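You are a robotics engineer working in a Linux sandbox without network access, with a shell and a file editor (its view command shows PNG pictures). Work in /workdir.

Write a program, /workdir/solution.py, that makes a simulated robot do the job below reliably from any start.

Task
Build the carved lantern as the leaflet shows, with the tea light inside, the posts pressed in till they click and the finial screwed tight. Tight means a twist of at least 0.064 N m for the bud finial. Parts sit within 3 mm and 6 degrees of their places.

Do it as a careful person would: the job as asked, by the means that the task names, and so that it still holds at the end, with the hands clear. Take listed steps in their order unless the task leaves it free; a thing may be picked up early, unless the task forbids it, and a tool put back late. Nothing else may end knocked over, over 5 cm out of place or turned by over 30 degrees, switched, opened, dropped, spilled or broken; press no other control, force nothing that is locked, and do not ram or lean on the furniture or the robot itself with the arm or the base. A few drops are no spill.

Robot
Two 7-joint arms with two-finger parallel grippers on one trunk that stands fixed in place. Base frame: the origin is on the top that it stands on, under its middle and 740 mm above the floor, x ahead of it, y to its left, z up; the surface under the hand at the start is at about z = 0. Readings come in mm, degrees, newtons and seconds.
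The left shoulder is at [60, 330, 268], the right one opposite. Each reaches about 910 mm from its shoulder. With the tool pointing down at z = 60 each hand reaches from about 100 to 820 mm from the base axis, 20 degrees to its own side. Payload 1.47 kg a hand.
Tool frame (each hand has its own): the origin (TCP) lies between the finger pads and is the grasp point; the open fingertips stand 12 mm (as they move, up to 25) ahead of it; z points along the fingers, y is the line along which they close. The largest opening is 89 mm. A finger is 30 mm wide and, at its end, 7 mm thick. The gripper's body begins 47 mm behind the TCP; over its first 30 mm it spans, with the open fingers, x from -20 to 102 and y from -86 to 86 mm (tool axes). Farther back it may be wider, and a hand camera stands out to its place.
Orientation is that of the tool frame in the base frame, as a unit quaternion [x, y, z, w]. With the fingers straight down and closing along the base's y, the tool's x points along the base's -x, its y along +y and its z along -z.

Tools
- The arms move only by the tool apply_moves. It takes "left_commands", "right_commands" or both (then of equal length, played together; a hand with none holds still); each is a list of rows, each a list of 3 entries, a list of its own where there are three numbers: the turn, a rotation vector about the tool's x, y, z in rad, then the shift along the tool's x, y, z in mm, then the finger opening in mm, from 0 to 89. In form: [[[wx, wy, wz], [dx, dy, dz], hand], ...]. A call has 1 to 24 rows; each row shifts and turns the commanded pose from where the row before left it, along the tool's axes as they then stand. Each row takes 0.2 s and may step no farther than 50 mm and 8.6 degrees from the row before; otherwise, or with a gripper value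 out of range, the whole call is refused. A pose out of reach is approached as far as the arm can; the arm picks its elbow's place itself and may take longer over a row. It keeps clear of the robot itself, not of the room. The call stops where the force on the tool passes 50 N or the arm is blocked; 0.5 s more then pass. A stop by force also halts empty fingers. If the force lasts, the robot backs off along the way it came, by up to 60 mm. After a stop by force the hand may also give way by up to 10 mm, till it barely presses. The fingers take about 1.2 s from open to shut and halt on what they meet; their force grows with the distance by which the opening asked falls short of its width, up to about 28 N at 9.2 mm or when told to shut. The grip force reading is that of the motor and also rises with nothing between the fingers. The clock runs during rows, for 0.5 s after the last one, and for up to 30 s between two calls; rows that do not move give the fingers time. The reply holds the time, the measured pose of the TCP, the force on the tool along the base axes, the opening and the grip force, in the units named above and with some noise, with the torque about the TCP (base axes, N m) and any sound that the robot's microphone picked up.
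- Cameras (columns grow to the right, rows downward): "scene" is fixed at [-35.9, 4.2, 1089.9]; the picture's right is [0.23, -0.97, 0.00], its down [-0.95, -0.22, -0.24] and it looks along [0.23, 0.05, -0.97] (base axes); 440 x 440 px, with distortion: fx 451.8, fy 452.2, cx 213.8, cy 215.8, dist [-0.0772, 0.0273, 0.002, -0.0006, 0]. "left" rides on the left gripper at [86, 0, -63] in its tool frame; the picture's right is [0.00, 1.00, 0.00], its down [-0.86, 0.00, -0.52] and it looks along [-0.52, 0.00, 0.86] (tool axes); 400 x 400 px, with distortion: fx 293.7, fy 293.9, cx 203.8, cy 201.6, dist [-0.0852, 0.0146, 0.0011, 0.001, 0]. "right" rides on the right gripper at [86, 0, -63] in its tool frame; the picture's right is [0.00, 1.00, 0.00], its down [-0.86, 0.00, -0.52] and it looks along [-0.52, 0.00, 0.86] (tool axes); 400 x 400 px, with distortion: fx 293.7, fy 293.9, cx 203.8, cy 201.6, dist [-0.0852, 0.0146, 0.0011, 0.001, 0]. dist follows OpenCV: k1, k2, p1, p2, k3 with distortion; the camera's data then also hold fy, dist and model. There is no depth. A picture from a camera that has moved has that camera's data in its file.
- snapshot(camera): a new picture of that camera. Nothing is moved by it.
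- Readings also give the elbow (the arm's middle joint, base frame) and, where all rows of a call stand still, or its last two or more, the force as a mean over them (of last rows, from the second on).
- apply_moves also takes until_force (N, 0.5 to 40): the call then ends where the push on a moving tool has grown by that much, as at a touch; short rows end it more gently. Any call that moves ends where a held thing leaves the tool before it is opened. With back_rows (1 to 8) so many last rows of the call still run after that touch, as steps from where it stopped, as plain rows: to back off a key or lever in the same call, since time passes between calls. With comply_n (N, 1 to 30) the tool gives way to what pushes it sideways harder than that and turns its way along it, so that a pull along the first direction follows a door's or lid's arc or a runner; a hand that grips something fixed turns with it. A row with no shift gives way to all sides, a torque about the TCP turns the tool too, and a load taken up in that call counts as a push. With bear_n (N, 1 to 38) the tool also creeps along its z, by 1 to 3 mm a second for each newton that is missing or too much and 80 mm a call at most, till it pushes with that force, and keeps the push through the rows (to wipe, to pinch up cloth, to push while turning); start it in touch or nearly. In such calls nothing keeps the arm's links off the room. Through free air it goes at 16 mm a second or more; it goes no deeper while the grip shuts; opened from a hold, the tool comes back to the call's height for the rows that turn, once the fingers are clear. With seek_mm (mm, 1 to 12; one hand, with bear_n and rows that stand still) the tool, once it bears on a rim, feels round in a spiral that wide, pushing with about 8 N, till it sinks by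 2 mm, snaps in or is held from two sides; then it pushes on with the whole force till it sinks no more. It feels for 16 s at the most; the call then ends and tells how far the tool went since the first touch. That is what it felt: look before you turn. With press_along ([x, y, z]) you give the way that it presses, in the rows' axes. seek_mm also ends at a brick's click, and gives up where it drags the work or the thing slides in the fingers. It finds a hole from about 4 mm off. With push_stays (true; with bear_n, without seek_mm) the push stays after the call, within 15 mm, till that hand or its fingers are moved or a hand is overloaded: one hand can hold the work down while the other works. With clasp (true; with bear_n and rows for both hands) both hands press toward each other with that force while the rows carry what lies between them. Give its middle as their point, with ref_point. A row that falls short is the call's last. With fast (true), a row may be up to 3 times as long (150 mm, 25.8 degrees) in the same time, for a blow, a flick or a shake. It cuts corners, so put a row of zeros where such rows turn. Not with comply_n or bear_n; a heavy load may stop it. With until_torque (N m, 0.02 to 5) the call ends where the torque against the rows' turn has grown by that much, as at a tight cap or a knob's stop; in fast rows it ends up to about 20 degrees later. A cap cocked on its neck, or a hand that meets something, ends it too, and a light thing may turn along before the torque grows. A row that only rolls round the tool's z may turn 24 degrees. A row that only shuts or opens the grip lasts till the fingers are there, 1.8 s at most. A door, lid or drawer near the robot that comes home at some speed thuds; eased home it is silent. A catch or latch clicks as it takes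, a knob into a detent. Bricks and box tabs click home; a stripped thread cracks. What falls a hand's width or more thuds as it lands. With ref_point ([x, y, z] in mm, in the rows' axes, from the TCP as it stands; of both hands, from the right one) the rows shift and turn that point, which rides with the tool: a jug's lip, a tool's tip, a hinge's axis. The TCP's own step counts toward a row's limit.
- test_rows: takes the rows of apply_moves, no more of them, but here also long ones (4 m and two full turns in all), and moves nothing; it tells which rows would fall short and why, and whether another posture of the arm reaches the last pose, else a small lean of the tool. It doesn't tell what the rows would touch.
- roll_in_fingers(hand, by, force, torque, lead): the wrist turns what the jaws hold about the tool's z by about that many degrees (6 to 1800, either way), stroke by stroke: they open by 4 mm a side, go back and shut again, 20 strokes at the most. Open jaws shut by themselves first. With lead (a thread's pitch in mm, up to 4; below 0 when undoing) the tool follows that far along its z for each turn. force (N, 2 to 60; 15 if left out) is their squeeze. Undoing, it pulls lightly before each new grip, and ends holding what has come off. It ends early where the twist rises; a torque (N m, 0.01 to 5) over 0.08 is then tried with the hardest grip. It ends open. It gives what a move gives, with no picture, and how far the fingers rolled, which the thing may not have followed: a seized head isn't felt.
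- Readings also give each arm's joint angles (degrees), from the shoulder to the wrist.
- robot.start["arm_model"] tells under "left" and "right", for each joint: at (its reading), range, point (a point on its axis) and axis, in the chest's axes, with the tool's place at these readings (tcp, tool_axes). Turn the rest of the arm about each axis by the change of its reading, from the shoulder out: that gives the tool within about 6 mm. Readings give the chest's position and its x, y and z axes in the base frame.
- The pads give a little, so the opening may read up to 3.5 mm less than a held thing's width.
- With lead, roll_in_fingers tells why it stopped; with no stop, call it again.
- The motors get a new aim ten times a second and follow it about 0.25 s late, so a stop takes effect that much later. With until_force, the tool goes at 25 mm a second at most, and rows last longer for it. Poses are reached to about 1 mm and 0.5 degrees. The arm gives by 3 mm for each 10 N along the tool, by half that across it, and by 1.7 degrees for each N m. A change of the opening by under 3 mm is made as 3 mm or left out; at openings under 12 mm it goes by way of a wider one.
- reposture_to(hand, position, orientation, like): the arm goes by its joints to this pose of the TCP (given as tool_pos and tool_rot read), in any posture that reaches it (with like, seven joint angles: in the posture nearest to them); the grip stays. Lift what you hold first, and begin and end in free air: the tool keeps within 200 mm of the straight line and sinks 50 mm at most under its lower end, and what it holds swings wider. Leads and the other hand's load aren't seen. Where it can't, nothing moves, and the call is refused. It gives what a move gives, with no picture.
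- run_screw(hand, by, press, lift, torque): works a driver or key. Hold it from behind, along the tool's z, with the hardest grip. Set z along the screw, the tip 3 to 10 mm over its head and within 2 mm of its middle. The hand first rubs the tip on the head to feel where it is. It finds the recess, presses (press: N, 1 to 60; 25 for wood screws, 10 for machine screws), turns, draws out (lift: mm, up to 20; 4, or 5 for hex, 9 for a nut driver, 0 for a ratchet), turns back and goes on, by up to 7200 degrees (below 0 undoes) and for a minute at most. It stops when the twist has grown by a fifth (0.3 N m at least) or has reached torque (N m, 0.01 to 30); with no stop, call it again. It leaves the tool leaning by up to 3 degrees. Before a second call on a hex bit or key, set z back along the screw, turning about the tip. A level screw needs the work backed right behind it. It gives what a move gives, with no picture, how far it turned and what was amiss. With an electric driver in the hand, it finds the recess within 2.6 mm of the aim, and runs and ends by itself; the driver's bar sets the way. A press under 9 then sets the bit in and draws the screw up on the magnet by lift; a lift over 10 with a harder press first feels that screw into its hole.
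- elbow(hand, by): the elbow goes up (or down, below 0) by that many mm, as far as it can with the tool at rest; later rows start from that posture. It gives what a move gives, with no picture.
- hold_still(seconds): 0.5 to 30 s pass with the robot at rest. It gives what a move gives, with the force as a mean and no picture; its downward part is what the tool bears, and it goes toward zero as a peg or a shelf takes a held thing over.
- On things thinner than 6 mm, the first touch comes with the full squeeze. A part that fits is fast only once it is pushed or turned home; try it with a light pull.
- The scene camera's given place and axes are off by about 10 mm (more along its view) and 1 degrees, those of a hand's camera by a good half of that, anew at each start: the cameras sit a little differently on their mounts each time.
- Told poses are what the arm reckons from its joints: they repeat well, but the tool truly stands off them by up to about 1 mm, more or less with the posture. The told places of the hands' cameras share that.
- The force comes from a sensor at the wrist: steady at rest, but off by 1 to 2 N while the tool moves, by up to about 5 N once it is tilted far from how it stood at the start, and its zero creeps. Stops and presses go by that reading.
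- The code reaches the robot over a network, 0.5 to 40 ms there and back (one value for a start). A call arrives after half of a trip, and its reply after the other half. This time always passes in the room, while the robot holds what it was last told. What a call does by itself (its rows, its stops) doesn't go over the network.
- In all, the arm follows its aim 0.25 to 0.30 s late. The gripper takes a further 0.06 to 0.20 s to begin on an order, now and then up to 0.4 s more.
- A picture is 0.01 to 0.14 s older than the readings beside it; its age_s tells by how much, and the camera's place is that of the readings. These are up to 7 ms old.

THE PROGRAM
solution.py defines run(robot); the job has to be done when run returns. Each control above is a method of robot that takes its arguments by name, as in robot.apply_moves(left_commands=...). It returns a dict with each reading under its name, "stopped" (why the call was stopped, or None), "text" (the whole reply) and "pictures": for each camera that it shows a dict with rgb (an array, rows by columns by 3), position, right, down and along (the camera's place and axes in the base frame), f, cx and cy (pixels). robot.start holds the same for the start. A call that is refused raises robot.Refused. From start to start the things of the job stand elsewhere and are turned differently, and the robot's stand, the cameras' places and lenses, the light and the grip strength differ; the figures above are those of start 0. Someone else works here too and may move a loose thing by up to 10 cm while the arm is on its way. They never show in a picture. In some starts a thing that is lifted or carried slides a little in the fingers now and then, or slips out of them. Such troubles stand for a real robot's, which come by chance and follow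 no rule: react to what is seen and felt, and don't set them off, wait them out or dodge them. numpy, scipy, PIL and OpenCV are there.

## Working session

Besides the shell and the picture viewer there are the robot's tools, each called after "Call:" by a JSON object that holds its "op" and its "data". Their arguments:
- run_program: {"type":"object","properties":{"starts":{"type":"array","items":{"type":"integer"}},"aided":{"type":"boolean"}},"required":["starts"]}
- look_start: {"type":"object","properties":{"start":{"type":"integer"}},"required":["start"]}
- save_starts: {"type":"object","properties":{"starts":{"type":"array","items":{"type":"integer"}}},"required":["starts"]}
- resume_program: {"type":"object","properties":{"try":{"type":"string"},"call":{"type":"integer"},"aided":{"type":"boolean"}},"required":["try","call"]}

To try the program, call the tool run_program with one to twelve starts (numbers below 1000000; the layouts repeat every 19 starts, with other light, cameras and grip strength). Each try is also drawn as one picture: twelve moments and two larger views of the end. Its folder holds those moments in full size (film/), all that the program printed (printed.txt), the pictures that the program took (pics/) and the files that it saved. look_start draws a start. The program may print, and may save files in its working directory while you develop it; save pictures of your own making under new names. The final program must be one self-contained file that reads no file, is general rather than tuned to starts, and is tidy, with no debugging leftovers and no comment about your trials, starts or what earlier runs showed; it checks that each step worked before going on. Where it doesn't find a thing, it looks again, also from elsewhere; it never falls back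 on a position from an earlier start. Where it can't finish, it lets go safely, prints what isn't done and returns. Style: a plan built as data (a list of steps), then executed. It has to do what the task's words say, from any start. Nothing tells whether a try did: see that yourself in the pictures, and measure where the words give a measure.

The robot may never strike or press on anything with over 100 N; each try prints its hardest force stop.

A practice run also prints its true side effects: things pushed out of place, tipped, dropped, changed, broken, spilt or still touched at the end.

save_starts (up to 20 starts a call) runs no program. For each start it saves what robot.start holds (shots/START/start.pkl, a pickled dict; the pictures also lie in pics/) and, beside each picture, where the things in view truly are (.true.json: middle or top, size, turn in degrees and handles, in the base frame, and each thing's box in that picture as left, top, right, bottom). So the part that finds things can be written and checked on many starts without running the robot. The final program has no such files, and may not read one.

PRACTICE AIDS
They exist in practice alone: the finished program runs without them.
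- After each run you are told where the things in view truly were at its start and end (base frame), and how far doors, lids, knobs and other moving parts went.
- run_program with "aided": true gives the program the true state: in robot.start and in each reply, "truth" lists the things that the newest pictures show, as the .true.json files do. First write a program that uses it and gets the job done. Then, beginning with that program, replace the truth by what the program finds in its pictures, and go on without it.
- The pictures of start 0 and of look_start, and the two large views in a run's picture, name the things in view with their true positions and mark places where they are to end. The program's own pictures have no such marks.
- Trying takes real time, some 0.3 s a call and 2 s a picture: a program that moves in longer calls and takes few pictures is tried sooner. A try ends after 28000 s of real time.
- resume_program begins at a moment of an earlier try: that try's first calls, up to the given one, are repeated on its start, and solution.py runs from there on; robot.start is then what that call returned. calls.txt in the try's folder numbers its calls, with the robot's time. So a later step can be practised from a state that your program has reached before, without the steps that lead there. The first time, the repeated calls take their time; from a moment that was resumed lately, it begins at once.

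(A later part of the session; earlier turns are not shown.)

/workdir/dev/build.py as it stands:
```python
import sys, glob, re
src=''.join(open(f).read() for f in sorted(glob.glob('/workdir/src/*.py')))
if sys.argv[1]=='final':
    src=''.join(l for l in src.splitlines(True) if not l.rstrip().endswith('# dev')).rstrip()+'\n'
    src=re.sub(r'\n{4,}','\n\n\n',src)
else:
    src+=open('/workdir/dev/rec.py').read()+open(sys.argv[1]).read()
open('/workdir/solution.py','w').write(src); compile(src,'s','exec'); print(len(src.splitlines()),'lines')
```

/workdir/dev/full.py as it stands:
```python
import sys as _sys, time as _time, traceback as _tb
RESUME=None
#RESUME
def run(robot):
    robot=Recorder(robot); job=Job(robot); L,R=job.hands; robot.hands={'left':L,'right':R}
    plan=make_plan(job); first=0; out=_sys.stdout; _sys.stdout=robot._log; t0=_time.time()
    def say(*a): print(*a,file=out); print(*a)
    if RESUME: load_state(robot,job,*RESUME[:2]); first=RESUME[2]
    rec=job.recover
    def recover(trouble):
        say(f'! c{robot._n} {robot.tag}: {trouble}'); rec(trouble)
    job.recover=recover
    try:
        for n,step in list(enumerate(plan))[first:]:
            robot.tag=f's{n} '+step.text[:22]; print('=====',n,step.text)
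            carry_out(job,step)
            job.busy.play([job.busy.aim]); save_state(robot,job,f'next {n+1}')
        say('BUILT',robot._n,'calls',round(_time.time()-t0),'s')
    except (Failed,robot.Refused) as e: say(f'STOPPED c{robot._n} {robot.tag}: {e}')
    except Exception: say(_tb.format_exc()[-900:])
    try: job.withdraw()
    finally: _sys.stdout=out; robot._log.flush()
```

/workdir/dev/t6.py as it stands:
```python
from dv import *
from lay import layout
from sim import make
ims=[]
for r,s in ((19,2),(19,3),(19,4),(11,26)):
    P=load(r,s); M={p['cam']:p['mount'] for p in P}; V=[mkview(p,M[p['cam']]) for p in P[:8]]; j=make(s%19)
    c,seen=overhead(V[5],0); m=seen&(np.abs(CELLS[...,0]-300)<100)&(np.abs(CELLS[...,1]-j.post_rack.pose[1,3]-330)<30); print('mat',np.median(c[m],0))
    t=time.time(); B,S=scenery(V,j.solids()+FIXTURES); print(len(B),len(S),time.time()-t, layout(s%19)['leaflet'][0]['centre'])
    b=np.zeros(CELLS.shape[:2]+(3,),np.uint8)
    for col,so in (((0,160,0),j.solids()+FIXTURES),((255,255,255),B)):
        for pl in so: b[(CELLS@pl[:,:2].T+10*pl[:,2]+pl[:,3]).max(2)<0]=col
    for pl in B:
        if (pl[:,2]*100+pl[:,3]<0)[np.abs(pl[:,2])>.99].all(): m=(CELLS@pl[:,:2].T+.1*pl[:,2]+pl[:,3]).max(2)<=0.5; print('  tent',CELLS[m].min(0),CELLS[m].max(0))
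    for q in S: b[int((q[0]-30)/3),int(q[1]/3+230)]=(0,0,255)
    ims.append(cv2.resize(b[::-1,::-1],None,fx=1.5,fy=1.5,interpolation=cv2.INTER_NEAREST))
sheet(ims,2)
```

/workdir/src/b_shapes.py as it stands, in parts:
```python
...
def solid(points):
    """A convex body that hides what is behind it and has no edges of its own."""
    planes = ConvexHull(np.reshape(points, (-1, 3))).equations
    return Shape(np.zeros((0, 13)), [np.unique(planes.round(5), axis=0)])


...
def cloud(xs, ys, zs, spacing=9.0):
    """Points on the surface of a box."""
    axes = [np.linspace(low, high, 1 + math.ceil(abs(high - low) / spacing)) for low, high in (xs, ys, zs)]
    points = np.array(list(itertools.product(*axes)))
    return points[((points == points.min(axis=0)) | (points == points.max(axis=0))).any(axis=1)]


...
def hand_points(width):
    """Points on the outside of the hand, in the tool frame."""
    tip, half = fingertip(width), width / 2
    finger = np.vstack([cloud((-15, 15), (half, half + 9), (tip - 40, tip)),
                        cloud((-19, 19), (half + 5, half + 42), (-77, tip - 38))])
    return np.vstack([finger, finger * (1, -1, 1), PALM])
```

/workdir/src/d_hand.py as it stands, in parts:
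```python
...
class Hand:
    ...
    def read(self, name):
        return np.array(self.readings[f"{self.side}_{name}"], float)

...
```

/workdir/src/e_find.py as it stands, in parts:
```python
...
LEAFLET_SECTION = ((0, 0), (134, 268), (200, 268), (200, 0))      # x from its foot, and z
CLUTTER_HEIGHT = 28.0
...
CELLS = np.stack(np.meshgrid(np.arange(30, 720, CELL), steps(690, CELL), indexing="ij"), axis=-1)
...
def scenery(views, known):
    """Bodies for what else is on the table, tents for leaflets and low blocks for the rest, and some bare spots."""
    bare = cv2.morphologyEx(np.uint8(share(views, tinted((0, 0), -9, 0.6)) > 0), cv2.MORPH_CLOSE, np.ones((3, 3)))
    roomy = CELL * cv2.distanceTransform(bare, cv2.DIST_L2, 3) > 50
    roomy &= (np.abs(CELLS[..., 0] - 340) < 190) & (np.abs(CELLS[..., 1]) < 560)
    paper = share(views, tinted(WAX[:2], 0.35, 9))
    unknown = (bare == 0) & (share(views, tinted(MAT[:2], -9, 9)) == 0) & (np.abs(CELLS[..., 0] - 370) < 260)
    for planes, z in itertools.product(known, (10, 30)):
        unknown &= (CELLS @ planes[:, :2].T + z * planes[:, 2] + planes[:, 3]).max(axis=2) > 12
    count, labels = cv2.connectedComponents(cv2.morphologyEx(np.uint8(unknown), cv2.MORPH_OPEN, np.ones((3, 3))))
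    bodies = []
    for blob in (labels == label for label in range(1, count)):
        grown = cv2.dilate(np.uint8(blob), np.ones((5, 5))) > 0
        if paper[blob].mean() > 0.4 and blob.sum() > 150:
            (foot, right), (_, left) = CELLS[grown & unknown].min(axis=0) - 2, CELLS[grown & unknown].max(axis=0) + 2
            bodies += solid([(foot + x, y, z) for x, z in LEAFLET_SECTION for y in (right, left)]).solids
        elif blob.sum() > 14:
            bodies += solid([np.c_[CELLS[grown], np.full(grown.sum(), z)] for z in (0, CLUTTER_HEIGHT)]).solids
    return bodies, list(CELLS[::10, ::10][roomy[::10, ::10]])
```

View /workdir/out/b.png

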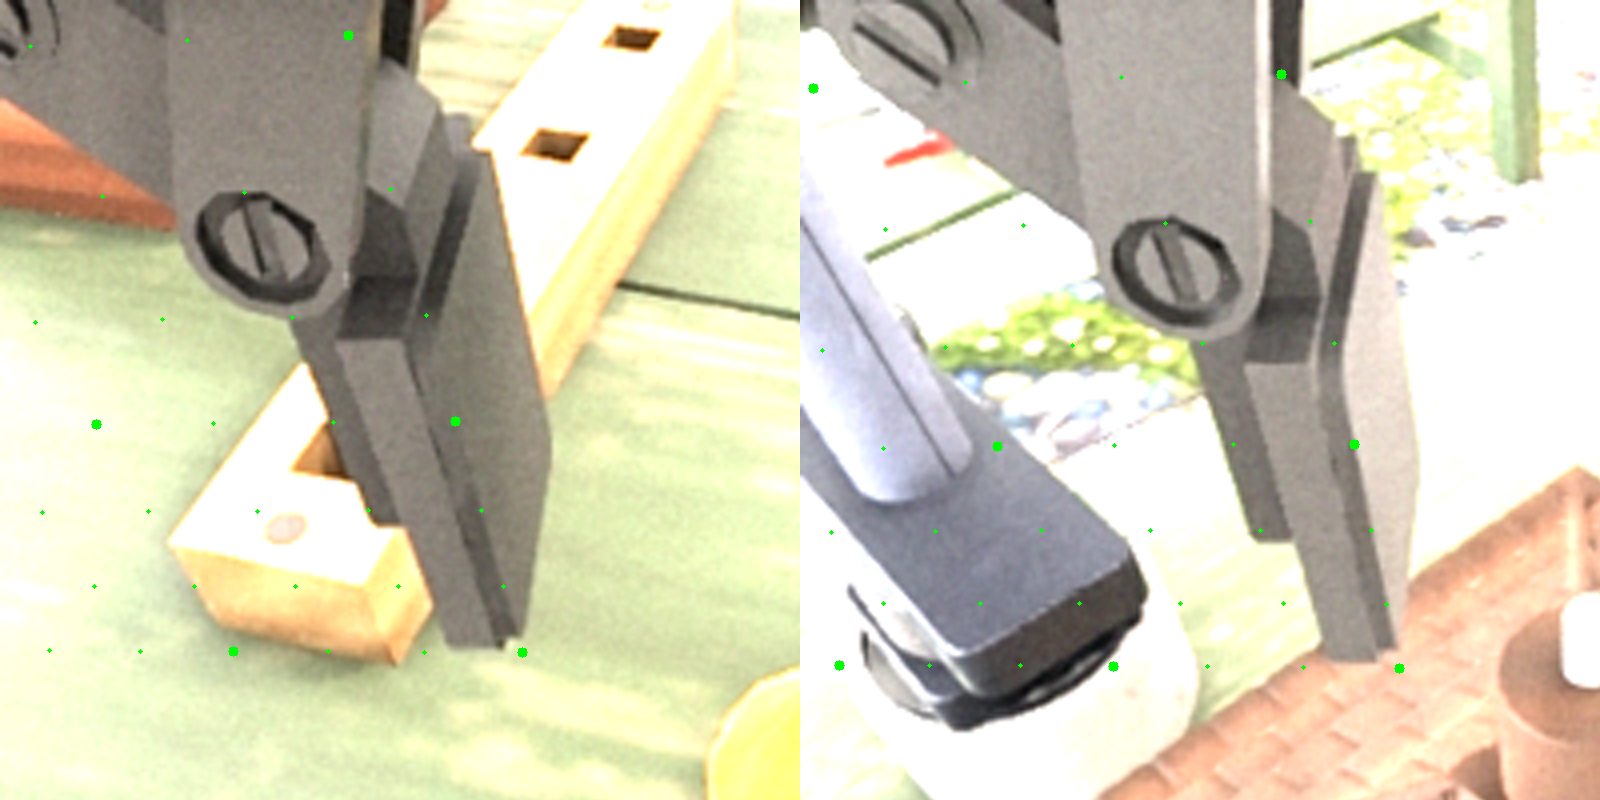

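```bash
cd /workdir && python3 - <<'EOF'
p='src/b_shapes.py'; s=open(p).read()
s=s.replace('''    finger = np.vstack([cloud((-15, 15), (half, half + 9), (tip - 40, tip)),
                        cloud((-19, 19), (half + 5, half + 42), (-77, tip - 38))])
''','''    finger = np.vstack([cloud((-15, 15), (half, half + 8), (tip - 40, tip)),
                        cloud((-8, 8), (half + 8, half + 13), (tip - 40, tip - 14)),
                        cloud((-19, 19), (half + 4, half + 18), (-77, tip - 38)),
                        cloud((-11, 11), (half + 18, half + 28), (tip - 52, tip - 44)),
                        cloud((-13, 13), (half + 18, half + 42), (-77, tip - 52))])
''')
open(p,'w').write(s)
p='src/e_find.py'; s=open(p).read()
s=s.replace('''        grown = cv2.dilate(np.uint8(blob), np.ones((5, 5))) > 0
        if paper[blob].mean() > 0.4 and blob.sum() > 150:
            (foot, right), (_, left) = CELLS[grown & unknown].min(axis=0) - 2, CELLS[grown & unknown].max(axis=0) + 2
            bodies += solid([(foot + x, y, z) for x, z in LEAFLET_SECTION for y in (right, left)]).solids
        elif blob.sum() > 14:
            bodies += solid([np.c_[CELLS[grown], np.full(grown.sum(), z)] for z in (0, CLUTTER_HEIGHT)]).solids
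''','''        if paper[blob].mean() > 0.4 and blob.sum() > 150:
            cells = CELLS[blob | (cv2.dilate(np.uint8(blob), np.ones((5, 13))) > 0) & (paper > 0.9)]
            (foot, right), (_, left) = cells.min(axis=0) - 2, cells.max(axis=0) + 2
            bodies += solid([(foot + x, y, z) for x, z in LEAFLET_SECTION for y in (right, left)]).solids
        elif blob.sum() > 14:
            cells = CELLS[cv2.dilate(np.uint8(blob), np.ones((5, 5))) > 0]
            bodies += solid([np.c_[cells, np.full(len(cells), z)] for z in (0, CLUTTER_HEIGHT)]).solids
''')
open(p,'w').write(s)
EOF
cd dev; python3 t6.py | grep -v mat; python3 sim.py > ../out/sim.txt; grep -c FAIL ../out/sim.txt; grep -E "FAIL|[LR][0-9][^0-9]" ../out/sim.txt | sed -E 's/ (pan|pos)[LR][0-9]{2}>[LR][0-9]{2}//g; s/>[LR][56] / /g' | cut -c1-130; cd ..; python3 dev/build.py dev/full.py
```

```text
17 111 2.624539852142334 [583.0, 20.0, 133.0]
  tent [ 420. -690.] [ 618. -651.]
  tent [ 489. -189.] [687. 228.]
  tent [489. 594.] [687. 690.]
14 152 2.4931800365448 [633.0, 120.0, 133.0]
  tent [ 411. -690.] [ 609. -555.]
  tent [537. -90.] [717. 327.]
16 109 2.2770845890045166 [585.0, -62.0, 133.0]
  tent [489. 594.] [687. 690.]
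  tent [ 492. -270.] [690. 144.]
18 101 2.5155515670776367 [583.0, 20.0, 133.0]
  tent [ 363. -690.] [ 561. -654.]
  tent [ 447. -690.] [ 645. -654.]
  tent [ 489. -189.] [687. 228.]
  tent [489. 591.] [687. 690.]
0
0 5s cupL28>L5(162) ligL23>L6(166) finL6(165)*>L27* finL41*>L26*(162) fraR84>R20 rooL32(144)>L40 finL32>L11
1 5s cupL22 ligR27 finL6*>L26* finR82*>R27* fraL29>L20 rooL63>L40 finR106>R11
2 5s cupL23 ligL13 finL26>L29 finL26*>L41* fraR53>R20 rooR41>R40 finL28>L11
3 4s cupL21 ligL16 finL10>L61 finR29*>R35* fraR64>R20 rooL72>L40 finR89>R11
4 5s cupL24 ligR15 finR6*>R62* finR32*>R36* fraR36>R20 rooR30(567)>R40 finR115>R11
5 5s cupL20 ligL28 finR21>R66 finR54*>R27* fraL29(598)>L20 rooL72>L40 finR108>R11
6 5s cupR25 ligR15 finL17(167)>L45(579) finR19*>R80* fraR76>R20 rooL65*>L39* finR77>R11
7 5s cupL23 ligL15 finR25(617)>R57 finR64*>R38* fraR77>R20 rooL39(151)>L40 finR117>R11
8 4s cupL17 ligR50 finR7*>R40* fraR42(146)>R20 rooR91>R40 finR97>R11
9 5s cupR22 ligL13 finR12*>R31* fraR37>R20 rooL74>L40 finR111>R11
10 4s cupL17 ligR52 finR17*>R47* fraL9(584)>L20 rooR34(581)>R40 finR103>R11
11 5s cupL43 ligL5*>L7* finL21>L42 finL44*>L17* fraR120>R20 rooL38(149)>L40 finL48>L11
12 5s cupL15 ligL20 finR20(627)*>R111* finR120*>R60* fraR33>R20 rooL44(168)*>L39* finR120>R11
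13 5s cupL15 ligL21 finR13>R69 finR54*>R30* fraR72>R20 rooL65*>L39* finR120>R11
14 5s cupL5 ligL27 finR27(579)>R49 finR63*>R33* fraR99>R20 rooR68>R40 finR99>R11
15 5s cupL20 ligR24 finL31(146)>L36 finR29*>R22* fraR71>R20 rooL59*>L39* finR58>R11
16 4s cupR33>R5(157) ligR35>R6(160) finL28*>L8*(167)(168) fraR43(145)>R20 rooR80>R40 finR20>R11
17 4s cupR17 ligL8 finL81*>L14* fraR94>R20 rooR29(622)>R40 finL47>L11
18 3s cupR24 ligR20 finR23*>R41* fraR77>R20 rooL66>L40 finR105>R11
1504 lines
```

Call:
{"op": "run_program", "data": {"starts": [2,3,4,1]}}

```text
start 2: the program crashed; ended at 406 s after 308 calls; force stops 0; side effects: none; picture: runs/020_start2/film.png
truly, at the start (base frame, mm): lantern base middle [272.0, 55.0, 13.0], turned -81.0 degrees; brass candle cup middle [423.0, 84.0, 9.0], turned -39.0 degrees; pierced panel middle [231.0, -140.0, 57.0], turned -90.0 degrees; pierced panel middle [283.0, -140.0, 57.0], turned -90.0 degrees; pierced panel middle [335.0, -140.0, 57.0], turned -90.0 degrees; pierced panel middle [387.0, -140.0, 57.0], turned -90.0 degrees; top frame middle [269.0, -311.0, 7.0], turned 63.0 degrees; lantern roof middle [225.0, 281.0, 39.0], turned 164.0 degrees; grooved post middle [231.0, 160.0, 74.0], turned -90.0 degrees; grooved post middle [283.0, 160.0, 74.0], turned -90.0 degrees; grooved post middle [335.0, 160.0, 74.0], turned -90.0 degrees; grooved post middle [387.0, 160.0, 74.0], turned -90.0 degrees; bud finial middle [409.0, 375.0, 15.0], turned -63.0 degrees; carved lantern leaflet middle [583.0, 20.0, 133.0], turned -90.0 degrees
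truly, at the end (base frame, mm): lantern base middle [275.0, 57.0, 13.0], turned -81.0 degrees; brass candle cup middle [276.0, 57.0, 29.0], turned -30.0 degrees; battery tea light middle [275.0, 57.0, 49.0], turned -97.0 degrees; pierced panel middle [230.0, 50.0, 79.0], turned -81.0 degrees; pierced panel middle [267.0, 102.0, 79.0], turned 9.0 degrees; pierced panel middle [335.0, -140.0, 57.0], turned -90.0 degrees; pierced panel middle [387.0, -140.0, 57.0], turned -90.0 degrees; top frame middle [269.0, -311.0, 7.0], turned 63.0 degrees; lantern roof middle [225.0, 281.0, 39.0], turned 164.0 degrees; grooved post middle [222.0, 95.0, 78.0], turned -81.0 degrees; grooved post middle [237.0, 4.0, 78.0], turned -171.0 degrees; grooved post middle [328.0, 19.0, 78.0], turned -172.0 degrees; grooved post middle [313.0, 110.0, 78.0], turned -81.0 degrees; bud finial middle [510.0, 330.0, 23.0], turned 159.0 degrees; right leg middle [265.0, -688.0, 10.0], turned -90.0 degrees; crocodile head middle [134.0, -717.0, 12.0], turned -90.0 degrees
! c304 s17 slide the third panel : the left hand did not get to where it was sent (out of reach)
! c305 s17 slide the third panel : the left hand did not get to where it was sent (out of reach)
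! c306 s17 slide the third panel : the left hand did not get to where it was sent (out of reach)
STOPPED c307 s17 slide the third panel : the left hand did not get to where it was sent (out of reach)
Traceback (most recent call last):
  File "solution.py", line 1503, in run
    try: job.withdraw()
         ~~~~~~~~~~~~^^
  File "solution.py", line 1387, in withdraw
    self.park(hand)
    ~~~~~~~~~^^^^^^
  File "solution.py", line 885, in park
    hand.go(tool_at(spot, hand.outward(spot)), HIGH)
    ~~~~~~~^^^^^^^^^^^^^^^^^^^^^^^^^^^^^^^^^^^^^^^^^
  File "solution.py", line 602, in go
    self.move(self.route(goal, height))
    ~~~~~~~~~^^^^^^^^^^^^^^^^^^^^^^^^^^
  File "solution.py", line 559, in move
    raise Failed(f"the {self.side} hand did not get to where it was sent ({stopped or 'out of reach'})")
<run_path>.Failed: the left hand did not get to where it was sent (out of reach)

start 3: the program ran to its end; ended at 398 s after 277 calls; force stops 0; side effects: ln post4 is still touched; picture: runs/020_start3/film.png
truly, at the start (base frame, mm): lantern base middle [277.0, 125.0, 13.0], turned -109.0 degrees; brass candle cup middle [422.0, 120.0, 9.0], turned -28.0 degrees; battery tea light middle [494.0, 148.0, 19.0], turned 104.0 degrees; pierced panel middle [281.0, -40.0, 57.0], turned -90.0 degrees; pierced panel middle [333.0, -40.0, 57.0], turned -90.0 degrees; pierced panel middle [385.0, -40.0, 57.0], turned -90.0 degrees; pierced panel middle [437.0, -40.0, 57.0], turned -90.0 degrees; top frame middle [429.0, -179.0, 7.0], turned 19.0 degrees; lantern roof middle [296.0, 413.0, 39.0], turned -118.0 degrees; grooved post middle [281.0, 260.0, 74.0], turned -90.0 degrees; grooved post middle [333.0, 260.0, 74.0], turned -90.0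 degrees; grooved post middle [385.0, 260.0, 74.0], turned -90.0 degrees; grooved post middle [437.0, 260.0, 74.0], turned -90.0 degrees; bud finial middle [442.0, 479.0, 15.0], turned -77.0 degrees; carved lantern leaflet middle [633.0, 120.0, 133.0], turned -90.0 degrees
truly, at the end (base frame, mm): lantern base middle [277.0, 123.0, 13.0], turned -109.0 degrees; brass candle cup middle [277.0, 122.0, 29.0], turned -47.0 degrees; battery tea light middle [278.0, 122.0, 49.0], turned -155.0 degrees; pierced panel middle [281.0, -40.0, 57.0], turned -90.0 degrees; pierced panel middle [333.0, -40.0, 57.0], turned -90.0 degrees; pierced panel middle [385.0, -40.0, 57.0], turned -90.0 degrees; pierced panel middle [437.0, -40.0, 57.0], turned -90.0 degrees; top frame middle [429.0, -179.0, 7.0], turned 19.0 degrees; lantern roof middle [296.0, 413.0, 39.0], turned -118.0 degrees; grooved post middle [249.0, 181.0, 78.0], turned -109.0 degrees; grooved post middle [218.0, 94.0, 78.0], turned -110.0 degrees; grooved post middle [336.0, 151.0, 78.0], turned -109.0 degrees; grooved post middle [246.0, 556.0, 277.0], turned -40.0 degrees; bud finial middle [390.0, -390.0, 23.0], turned 112.0 degrees; round petal middle [274.0, 588.0, 10.0], turned 97.0 degrees; right leg middle [314.0, -588.0, 10.0], turned -90.0 degrees
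! c218 s10 put the third post in : the left hand did not get to where it was sent (out of reach)
! c220 s10 put the third post in : the left hand did not get to where it was sent (out of reach)
! c227 s10 put the third post in : the left hand did not get to where it was sent (out of reach)
! c268 s13 put the fourth post in: the left hand did not get to where it was sent (out of reach)
! c270 s13 put the fourth post in: the left hand did not get to where it was sent (out of reach)
! c274 s13 put the fourth post in: the left hand did not get to where it was sent (out of reach)
STOPPED c276 s13 put the fourth post in: the left hand did not get to where it was sent (out of reach)

start 4: the program ran to its end; ended at 200 s after 149 calls; force stops 0; side effects: ln bud is still touched; picture: runs/020_start4/film.png
truly, at the start (base frame, mm): lantern base middle [309.0, -1.0, 13.0], turned -74.0 degrees; brass candle cup middle [357.0, 315.0, 9.0], turned -135.0 degrees; battery tea light middle [438.0, -24.0, 19.0], turned -123.0 degrees; pierced panel middle [231.0, -140.0, 57.0], turned -90.0 degrees; pierced panel middle [283.0, -140.0, 57.0], turned -90.0 degrees; pierced panel middle [335.0, -140.0, 57.0], turned -90.0 degrees; pierced panel middle [387.0, -140.0, 57.0], turned -90.0 degrees; top frame middle [362.0, -316.0, 7.0], turned -122.0 degrees; lantern roof middle [217.0, 291.0, 39.0], turned -100.0 degrees; grooved post middle [231.0, 160.0, 74.0], turned -90.0 degrees; grooved post middle [283.0, 160.0, 74.0], turned -90.0 degrees; grooved post middle [335.0, 160.0, 74.0], turned -90.0 degrees; grooved post middle [387.0, 160.0, 74.0], turned -90.0 degrees; bud finial middle [437.0, 109.0, 15.0], turned 61.0 degrees; carved lantern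 leaflet middle [585.0, -62.0, 133.0], turned -90.0 degrees; round petal middle [419.0, 488.0, 10.0], turned 89.0 degrees
truly, at the end (base frame, mm): lantern base middle [309.0, -1.0, 13.0], turned -74.0 degrees; brass candle cup middle [309.0, -2.0, 29.0], turned -179.0 degrees; battery tea light middle [309.0, -1.0, 49.0], turned -17.0 degrees; pierced panel middle [231.0, -140.0, 57.0], turned -90.0 degrees; pierced panel middle [283.0, -140.0, 57.0], turned -90.0 degrees; pierced panel middle [335.0, -140.0, 57.0], turned -90.0 degrees; pierced panel middle [387.0, -140.0, 57.0], turned -90.0 degrees; top frame middle [362.0, -316.0, 7.0], turned -122.0 degrees; lantern roof middle [217.0, 291.0, 39.0], turned -100.0 degrees; grooved post middle [231.0, 160.0, 74.0], turned -90.0 degrees; grooved post middle [283.0, 160.0, 74.0], turned -90.0 degrees; grooved post middle [335.0, 160.0, 74.0], turned -90.0 degrees; grooved post middle [387.0, 160.0, 74.0], turned -90.0 degrees; bud finial middle [251.0, 561.0, 311.0], turned -111.0 degrees; round petal middle [224.0, 548.0, 10.0], turned 101.0 degrees; round petal middle [289.0, 548.0, 10.0], turned 101.0 degrees
! c147 s3 get the finial ready: the left hand did not get to where it was sent (stopped in row 1 (left hand): the arm was blocked (forearm on something outside); the commanded pose is now the measured one)
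! c148 s4 put the first post in : there is no way to carry the post
! c148 s4 put the first post in : there is no way to carry the post
! c148 s4 put the first post in : there is no way to carry the post
STOPPED c148 s4 put the first post in : there is no way to carry the post

start 1: the program ran to its end; ended at 510 s after 377 calls; force stops 0; side effects: none; picture: runs/020_start1/film.png
truly, at the start (base frame, mm): lantern base middle [247.0, 23.0, 13.0], turned 31.0 degrees; brass candle cup middle [388.0, 67.0, 9.0], turned 71.0 degrees; battery tea light middle [119.0, -81.0, 19.0], turned 2.0 degrees; pierced panel middle [231.0, -140.0, 57.0], turned -90.0 degrees; pierced panel middle [283.0, -140.0, 57.0], turned -90.0 degrees; pierced panel middle [335.0, -140.0, 57.0], turned -90.0 degrees; pierced panel middle [387.0, -140.0, 57.0], turned -90.0 degrees; top frame middle [217.0, -318.0, 7.0], turned -165.0 degrees; lantern roof middle [302.0, 308.0, 39.0], turned -92.0 degrees; grooved post middle [231.0, 160.0, 74.0], turned -90.0 degrees; grooved post middle [283.0, 160.0, 74.0], turned -90.0 degrees; grooved post middle [335.0, 160.0, 74.0], turned -90.0 degrees; grooved post middle [387.0, 160.0, 74.0], turned -90.0 degrees; bud finial middle [528.0, 303.0, 15.0], turned 155.0 degrees; carved lantern leaflet middle [551.0, 33.0, 133.0], turned -93.0 degrees; round petal middle [419.0, 488.0, 10.0], turned 89.0 degrees
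truly, at the end (base frame, mm): lantern base middle [247.0, 23.0, 13.0], turned 31.0 degrees; brass candle cup middle [247.0, 23.0, 29.0], turned 161.0 degrees; battery tea light middle [247.0, 23.0, 49.0], turned -27.0 degrees; pierced panel middle [270.0, -16.0, 79.0], turned -149.0 degrees; pierced panel middle [222.0, 62.0, 79.0], turned -150.0 degrees; pierced panel middle [208.0, -1.0, 79.0], turned -59.0 degrees; pierced panel middle [287.0, 46.0, 79.0], turned -59.0 degrees; top frame middle [217.0, -318.0, 7.0], turned -165.0 degrees; lantern roof middle [302.0, 308.0, 39.0], turned -92.0 degrees; grooved post middle [184.0, 39.0, 78.0], turned -149.0 degrees; grooved post middle [263.0, 86.0, 78.0], turned -59.0 degrees; grooved post middle [310.0, 7.0, 78.0], turned -149.0 degrees; grooved post middle [231.0, -40.0, 78.0], turned -149.0 degrees; bud finial middle [480.0, -480.0, 23.0], turned 140.0 degrees; round petal middle [224.0, 548.0, 10.0], turned 101.0 degrees; round petal middle [289.0, 548.0, 10.0], turned 101.0 degrees
! c359 s19 put the top frame on t: there is no way to carry the top frame
! c365 s19 put the top frame on t: there is no way to carry the top frame
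! c371 s19 put the top frame on t: there is no way to carry the top frame
STOPPED c377 s19 put the top frame on t: there is no way to carry the top frame
```

```bash
cd /workdir && cat > dev/lg.sh <<'EOF'
#!/bin/bash
# lg.sh RUN START FROM TO [width]: log lines between two calls
f=/workdir/runs/$(printf %03d $1)_start$2/log.txt
awk -v a=$3 -v b=$4 '/^[0-9]+ /{n=$1} n>=a && n<=b' $f | sed -E 's/ T\[[^]]*\]//; s/ +/ /g; s/\[ /[/g; s/ ?\]/]/g; s/ apply//; s/hand out of reach, approached as far as the arm can/OOR/; s/until_force/uf/' | cut -c1-${5:-230}
EOF
chmod +x dev/lg.sh; dev/lg.sh 20 2 296 305; echo; dev/lg.sh 20 3 213 221; echo; dev/lg.sh 20 3 262 271; echo; dev/lg.sh 20 4 136 148; echo; dev/lg.sh 20 1 352 360 300
```

```text
296 t387.1 l [267.5 101.7 246.4] y-171.3 [-0.36 -0.2] F[-0.3, -0.4, -0.5] w6.0 g27.1 J7 174.4 el438 
offer (0, 0)
297 t390.2 l [267.1 102.5 233.9] y-171.2 [-0.14 -0.33] F[-0.3, -0.6, -0.6] w6.0 g26.9 J7 173.9 el435 {'uf': 3} 
 at [0.28 0.25 100.18 0.19 -0.11 -0.19]
298 t395.6 l [266.9 102.4 161.6] y-171.2 [-0.14 -0.33] F[-0.4, -0.4, -0.5] w6.0 g26.5 J7 171.2 el421 {'uf': 5} 
299 t398.4 l [267.4 102.4 134.1] y-171.2 [-0.13 -0.22] F[-0.2, -0.4, 0.4] w6.0 g26.9 J7 170.0 el416 {'uf': 5} ['TOUCH']
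 at [0.11 -0.25 0.38 0.08 -0.1 -0.19]
300 t399.7 l [266.5 102.5 134.2] y-171.2 [-0.13 -0.22] F[-0.4, -0.2, 0.1] w22.0 g0.0 J7 170.0 el416 
301 t400.9 l [266.3 102.5 179.5] y-171.2 [-0.13 -0.22] F[-0.5, -0.5, 0.1] w22.0 g0.1 J7 172.1 el425 
302 snap left # 69
rise panel follow [0.06 0.34 1.29 0. 0. 0.04] 0.88 46 | [0.08 -0.06 1.79 0. 0. 0.03] 0.88 46 
RISE panel 1.2876301086694077
303 t401.7 l [266.5 102.5 179.2] y-171.2 [-0.13 -0.22] F[-0.4, -0.3, 0.0] w22.0 g0.1 J7 172.1 el425 
== state 303 next 17
===== 17 slide the third panel into its grooves
304 t403.0 l [267.7 104. 281.8] y-171.2 [0.45 -0.15] F[0.0, -0.5, -0.3] w22.0 g0.0 J7 175.4 el449 ['left OOR: row 3 (row 3: joint 6, 7 at its end (1 is at the shoulder); short by 11.0 mm and 0.0 degrees)']
Trying again to slide the third panel into its grooves: the left hand did not get to where it was sent (out of reach).
! c304 s17 slide the third panel : the left hand did not get to where it was sent (out of reach)
305 t403.9 l [268.1 105.1 283.6] y-171.2 [0.45 -0.15] F[-0.1, -0.7, -0.4] w22.0 g0.1 J7 175.3 el450 ['left OOR: row 1 (row 1: joint 6, 7 at its end (1 is at the shoulder); short by 22.0 mm and 0.0 degrees)']
Trying again to slide the third panel into its grooves: the left hand did not get to where it was sent (out of reach).
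! c305 s17 slide the third panel : the left hand did not get to where it was sent (out of reach)

213 t293.3 l [384.3 260.2 168.1] y179.8 [0.23 -0.23] F[0.3, -0.3, 0.2] w41.7 g0.1 J7 3.9 el556 
214 t296.1 l [385.2 259.9 111.7] y179.8 [-0.23 -0.] F[0.5, -0.9, 0.5] w41.7 g0.0 J7 5.7 el563 {'uf': 5} 
215 snap left # 50
sight post rack follow [-0.07 0.07 -0.04 0. 0. -0.03] 0.9 130 | [-0.07 0.07 -0.05 0. 0. -0.03] 0.9 130 
216 t297.6 l [384.8 259.7 111.6] y179.8 [-0.23 -0.] F[0.3, -0.6, 0.5] w21.9 g27.9 J7 5.7 el563 
217 t299.1 l [384.8 259.7 136.8] y179.8 [-0.23 -0.] F[0.3, -0.9, -0.1] w21.9 g28.1 J7 5.1 el560 
218 t301.7 l [337. 150.5 163.6] y160.4 [-0.59 0.71] F[0.5, -0.1, 12.7] w21.9 g27.3 J7 1.6 el551 
Trying again to put the third post in the base: the left hand did not get to where it was sent (out of reach).
! c218 s10 put the third post in : the left hand did not get to where it was sent (out of reach)
219 test every row is in reach
choose post left 0.91 [330. -33. 13.] [328. -33. 13.]
220 t303.7 l [338.2 152.1 160.2] y160.9 [0.17 0.38] F[1.6, -0.1, 19.8] w21.9 g28.2 J7 1.1 el552 
Trying again to put the third post in the base: the left hand did not get to where it was sent (out of reach).
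! c220 s10 put the third post in : the left hand did not get to where it was sent (out of reach)
221 test every row is in reach
choose post left 0.91 [330. -33. 13.] [328. -33. 13.]

262 t378.9 l [436.6 259.7 112.1] y179.5 [-0. -0.] F[0.2, -0.5, 0.5] w41.7 g0.1 J7 7.9 el565 {'uf': 5} 
263 snap left # 58
sight post rack follow [0.25 -0.09 -0.09 0. 0. -0.] 0.9 240 | [0.37 -0.11 -0.04 0. 0. 0.01] 0.88 235 
264 t380.3 l [436.5 259.7 112.2] y-179.9 [0. -0.] F[0.3, -0.6, 0.4] w21.9 g27.4 J7 8.4 el565 
265 t381.9 l [437. 259.8 136.8] y-179.9 [0. -0.] F[0.3, -0.7, -0.4] w21.9 g28.1 J7 7.5 el565 
266 t385.1 l [304.1 64.9 156.7] y161.1 [0.11 0.02] F[0.2, -0.7, -0.3] w21.9 g27.8 J7 16.1 el558 
267 snap left # 59
load follow [-0.23 0.22 -0.23 -0.13 -0.01 0.04] 0.46 61 | [-1. 0.23 8.48 -0.08 1.87 0.04] 0.47 70 
sight base follow [-0.03 -0.66 -0.04 0. 0. -0.02] 0.85 374 | [0.07 -0.92 -0.01 0. 0. -0.06] 0.88 389 
268 t386.3 l [309.4 62. 148.2] y161.4 [-0.02 0.81] F[1.6, 0.7, 17.2] w21.9 g28.1 J7 17.0 el559 
Trying again to put the fourth post in the base: the left hand did not get to where it was sent (out of reach).
! c268 s13 put the fourth post in: the left hand did not get to where it was sent (out of reach)
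269 test every row is in reach
choose post left 3.16 [366. -47. 28.] [362. -47. 28.]
270 t388.4 l [301.6 66.4 148.6] y161.4 [-0.32 -0.87] F[0.2, 0.0, 3.2] w21.9 g28.0 J7 16.4 el558 
Trying again to put the fourth post in the base: the left hand did not get to where it was sent (out of reach).
! c270 s13 put the fourth post in: the left hand did not get to where it was sent (out of reach)
271 test every row is in reach
choose post left 3.16 [358. -47. 29.] [362. -47. 28.]

136 test every row is in reach
choose finial left 12.29 [453. 6. -96.] [439. 7. 23.]
137 t181.6 l [510.6 352.6 78.] y90.0 [0.49 -30.] F[-0.3, -0.1, 0.6] w42.2 g0.1 J7 -51.6 el538 
138 snap left # 37
sight finial follow [-1.69 0.14 0.1 0. 0. 0.03] 0.84 54 | [-1.92 0.48 0.02 0. 0. -0.26] 0.78 50 
139 t182.4 l [508. 356.8 71.3] y89.9 [-0.14 -29.82] F[-0.4, 0.1, 0.6] w42.2 g0.0 J7 -50.8 el538 
140 t184.8 l [507.5 380.7 30.9] y89.9 [-0.14 -29.82] F[-0.3, -0.1, 0.2] w42.2 g0.2 J7 -47.9 el525 {'uf': 5} 
141 snap left # 38
sight finial follow [-0.06 0.05 -0.03 0. 0. 0.01] 0.8 41 | [-0.06 0.21 0.01 0. 0. 2.64] 0.85 44 
142 t186.2 l [507.5 380.5 31.1] y89.9 [-0.14 -29.82] F[-0.3, -0.2, 0.2] w28.4 g27.5 J7 -47.9 el525 
143 t187.6 l [508. 380.3 55.6] y90.0 [-0. -29.84] F[-0.2, 0.0, -0.1] w28.4 g27.6 J7 -50.9 el534 
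144 t193.1 l [495. 381.8 161.7] y-149.9 [0.15 60.1] F[0.0, -0.1, -0.2] w28.4 g27.9 J7 -16.1 el540 
145 t194.3 l [495.9 381.5 51.1] y-150.0 [-0.25 60.25] F[0.1, 0.0, -0.3] w28.4 g27.9 J7 -7.5 el438 
146 snap left # 39
load follow [0.12 0.01 0.08 -0. 0. -0.] 0.83 35 | [0.16 0.01 0.07 -0. 0. -0.] 0.86 36 
147 t195.3 l [495.4 382. 40.9] y-149.8 [-0.3 60.26] F[0.2, 0.0, -0.1] w28.4 g28.1 J7 -6.8 el428 ['the left forearm leant on something, up to 21 N', 'stops so far: 1', 'stopped in row 1 (left hand): the arm was blocked (forearm on 
Trying again to get the finial ready: the left hand did not get to where it was sent (stopped in row 1 (left hand): the arm was blocked (forearm on something outside); the commanded pose is now the measured one).
! c147 s3 get the finial ready: the left hand did not get to where it was sent (stopped in row 1 (left hand): the arm was blocked (forearm on something outside); the commanded pose is now the measured one)
148 t196.0 l [495.4 381.8 40.7] y-149.8 [-0.3 60.26] F[0.2, -0.1, -0.5] w28.4 g27.9 J7 -6.8 el428 ['stops so far: 1']
== state 148 next 4
===== 4 put the first post in the base
Trying again to put the first post in the base: there is no way to carry the post.
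! c148 s4 put the first post in : there is no way to carry the post
Trying again to put the first post in the base: there is no way to carry the post.
! c148 s4 put the first post in : there is no way to carry the post
Trying again to put the first post in the base: there is no way to carry the post.
! c148 s4 put the first post in : there is no way to carry the post
STOPPED c148 s4 put the first post in : there is no way to carry the post

352 t502.6 r [270.1 -17. 178.] y-149.3 [0.06 0.22] F[0.7, 0.2, 0.8] w22.0 g0.1 J7 151.2 el437 
== state 352 next 19
===== 19 put the top frame on the posts
353 t507.4 r [248.5 -560. 330.6] y129.4 [-0.1 -0.05] F[0.4, 0.4, 1.1] w22.0 g0.0 J7 151.5 el544 
354 test left hand would fall short: row 12, 13, 14, 15, 16 (row 12: the arm would meet the other arm; short by 69.0 mm and 2.0 degrees; another posture of the arm reaches the last pose)
355 test left hand would fall short: row 12, 13, 14, 15, 16 (row 12: the arm would meet the other arm; short by 69.0 mm and 2.0 degrees; another posture of the arm reaches the last pose)
356 test left hand would fall short: row 11, 12, 13, 14, 15, 16, 17, 18 (row 11: the arm would meet the other arm; short by 28.0 mm and 1.0 degrees; another posture of the arm reaches the last pose)
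357 test left hand would fall short: row 16 (row 16: the arm would meet the other arm; short by 56.0 mm and 0.0 degrees; another posture of the arm reaches the last pose)
358 test left hand would fall short: row 16, 17 (row 16: the arm would meet the other arm; short by 56.0 mm and 0.0 degrees; another posture of the arm reaches the last pose)
359 test left hand would fall short: row 12 (row 12: the arm would meet the other arm; short by 20.0 mm and 2.0 degrees; another posture of the arm reaches the last pose)
Trying again to put the top frame on the posts: there is no way to carry the top frame.
! c359 s19 put the top frame on t: there is no way to carry the top frame
360 test left hand would fall short: row 12, 13, 14, 15, 16 (row 12: the arm would meet the other arm; short by 69.0 mm and 2.0 degrees; another posture of the arm reaches the last pose)
```

```bash
cd /workdir; ls; wc -l src/*
```

```text
bak
dev
out
pics
runs
shots
solution.py
src
start0
   80 src/a_head.py
  170 src/b_shapes.py
  196 src/c_view.py
  190 src/d_hand.py
  131 src/e_find.py
   65 src/f_calib.py
  139 src/g_bench.py
  233 src/h_job.py
  230 src/i_job.py
 1434 total
```

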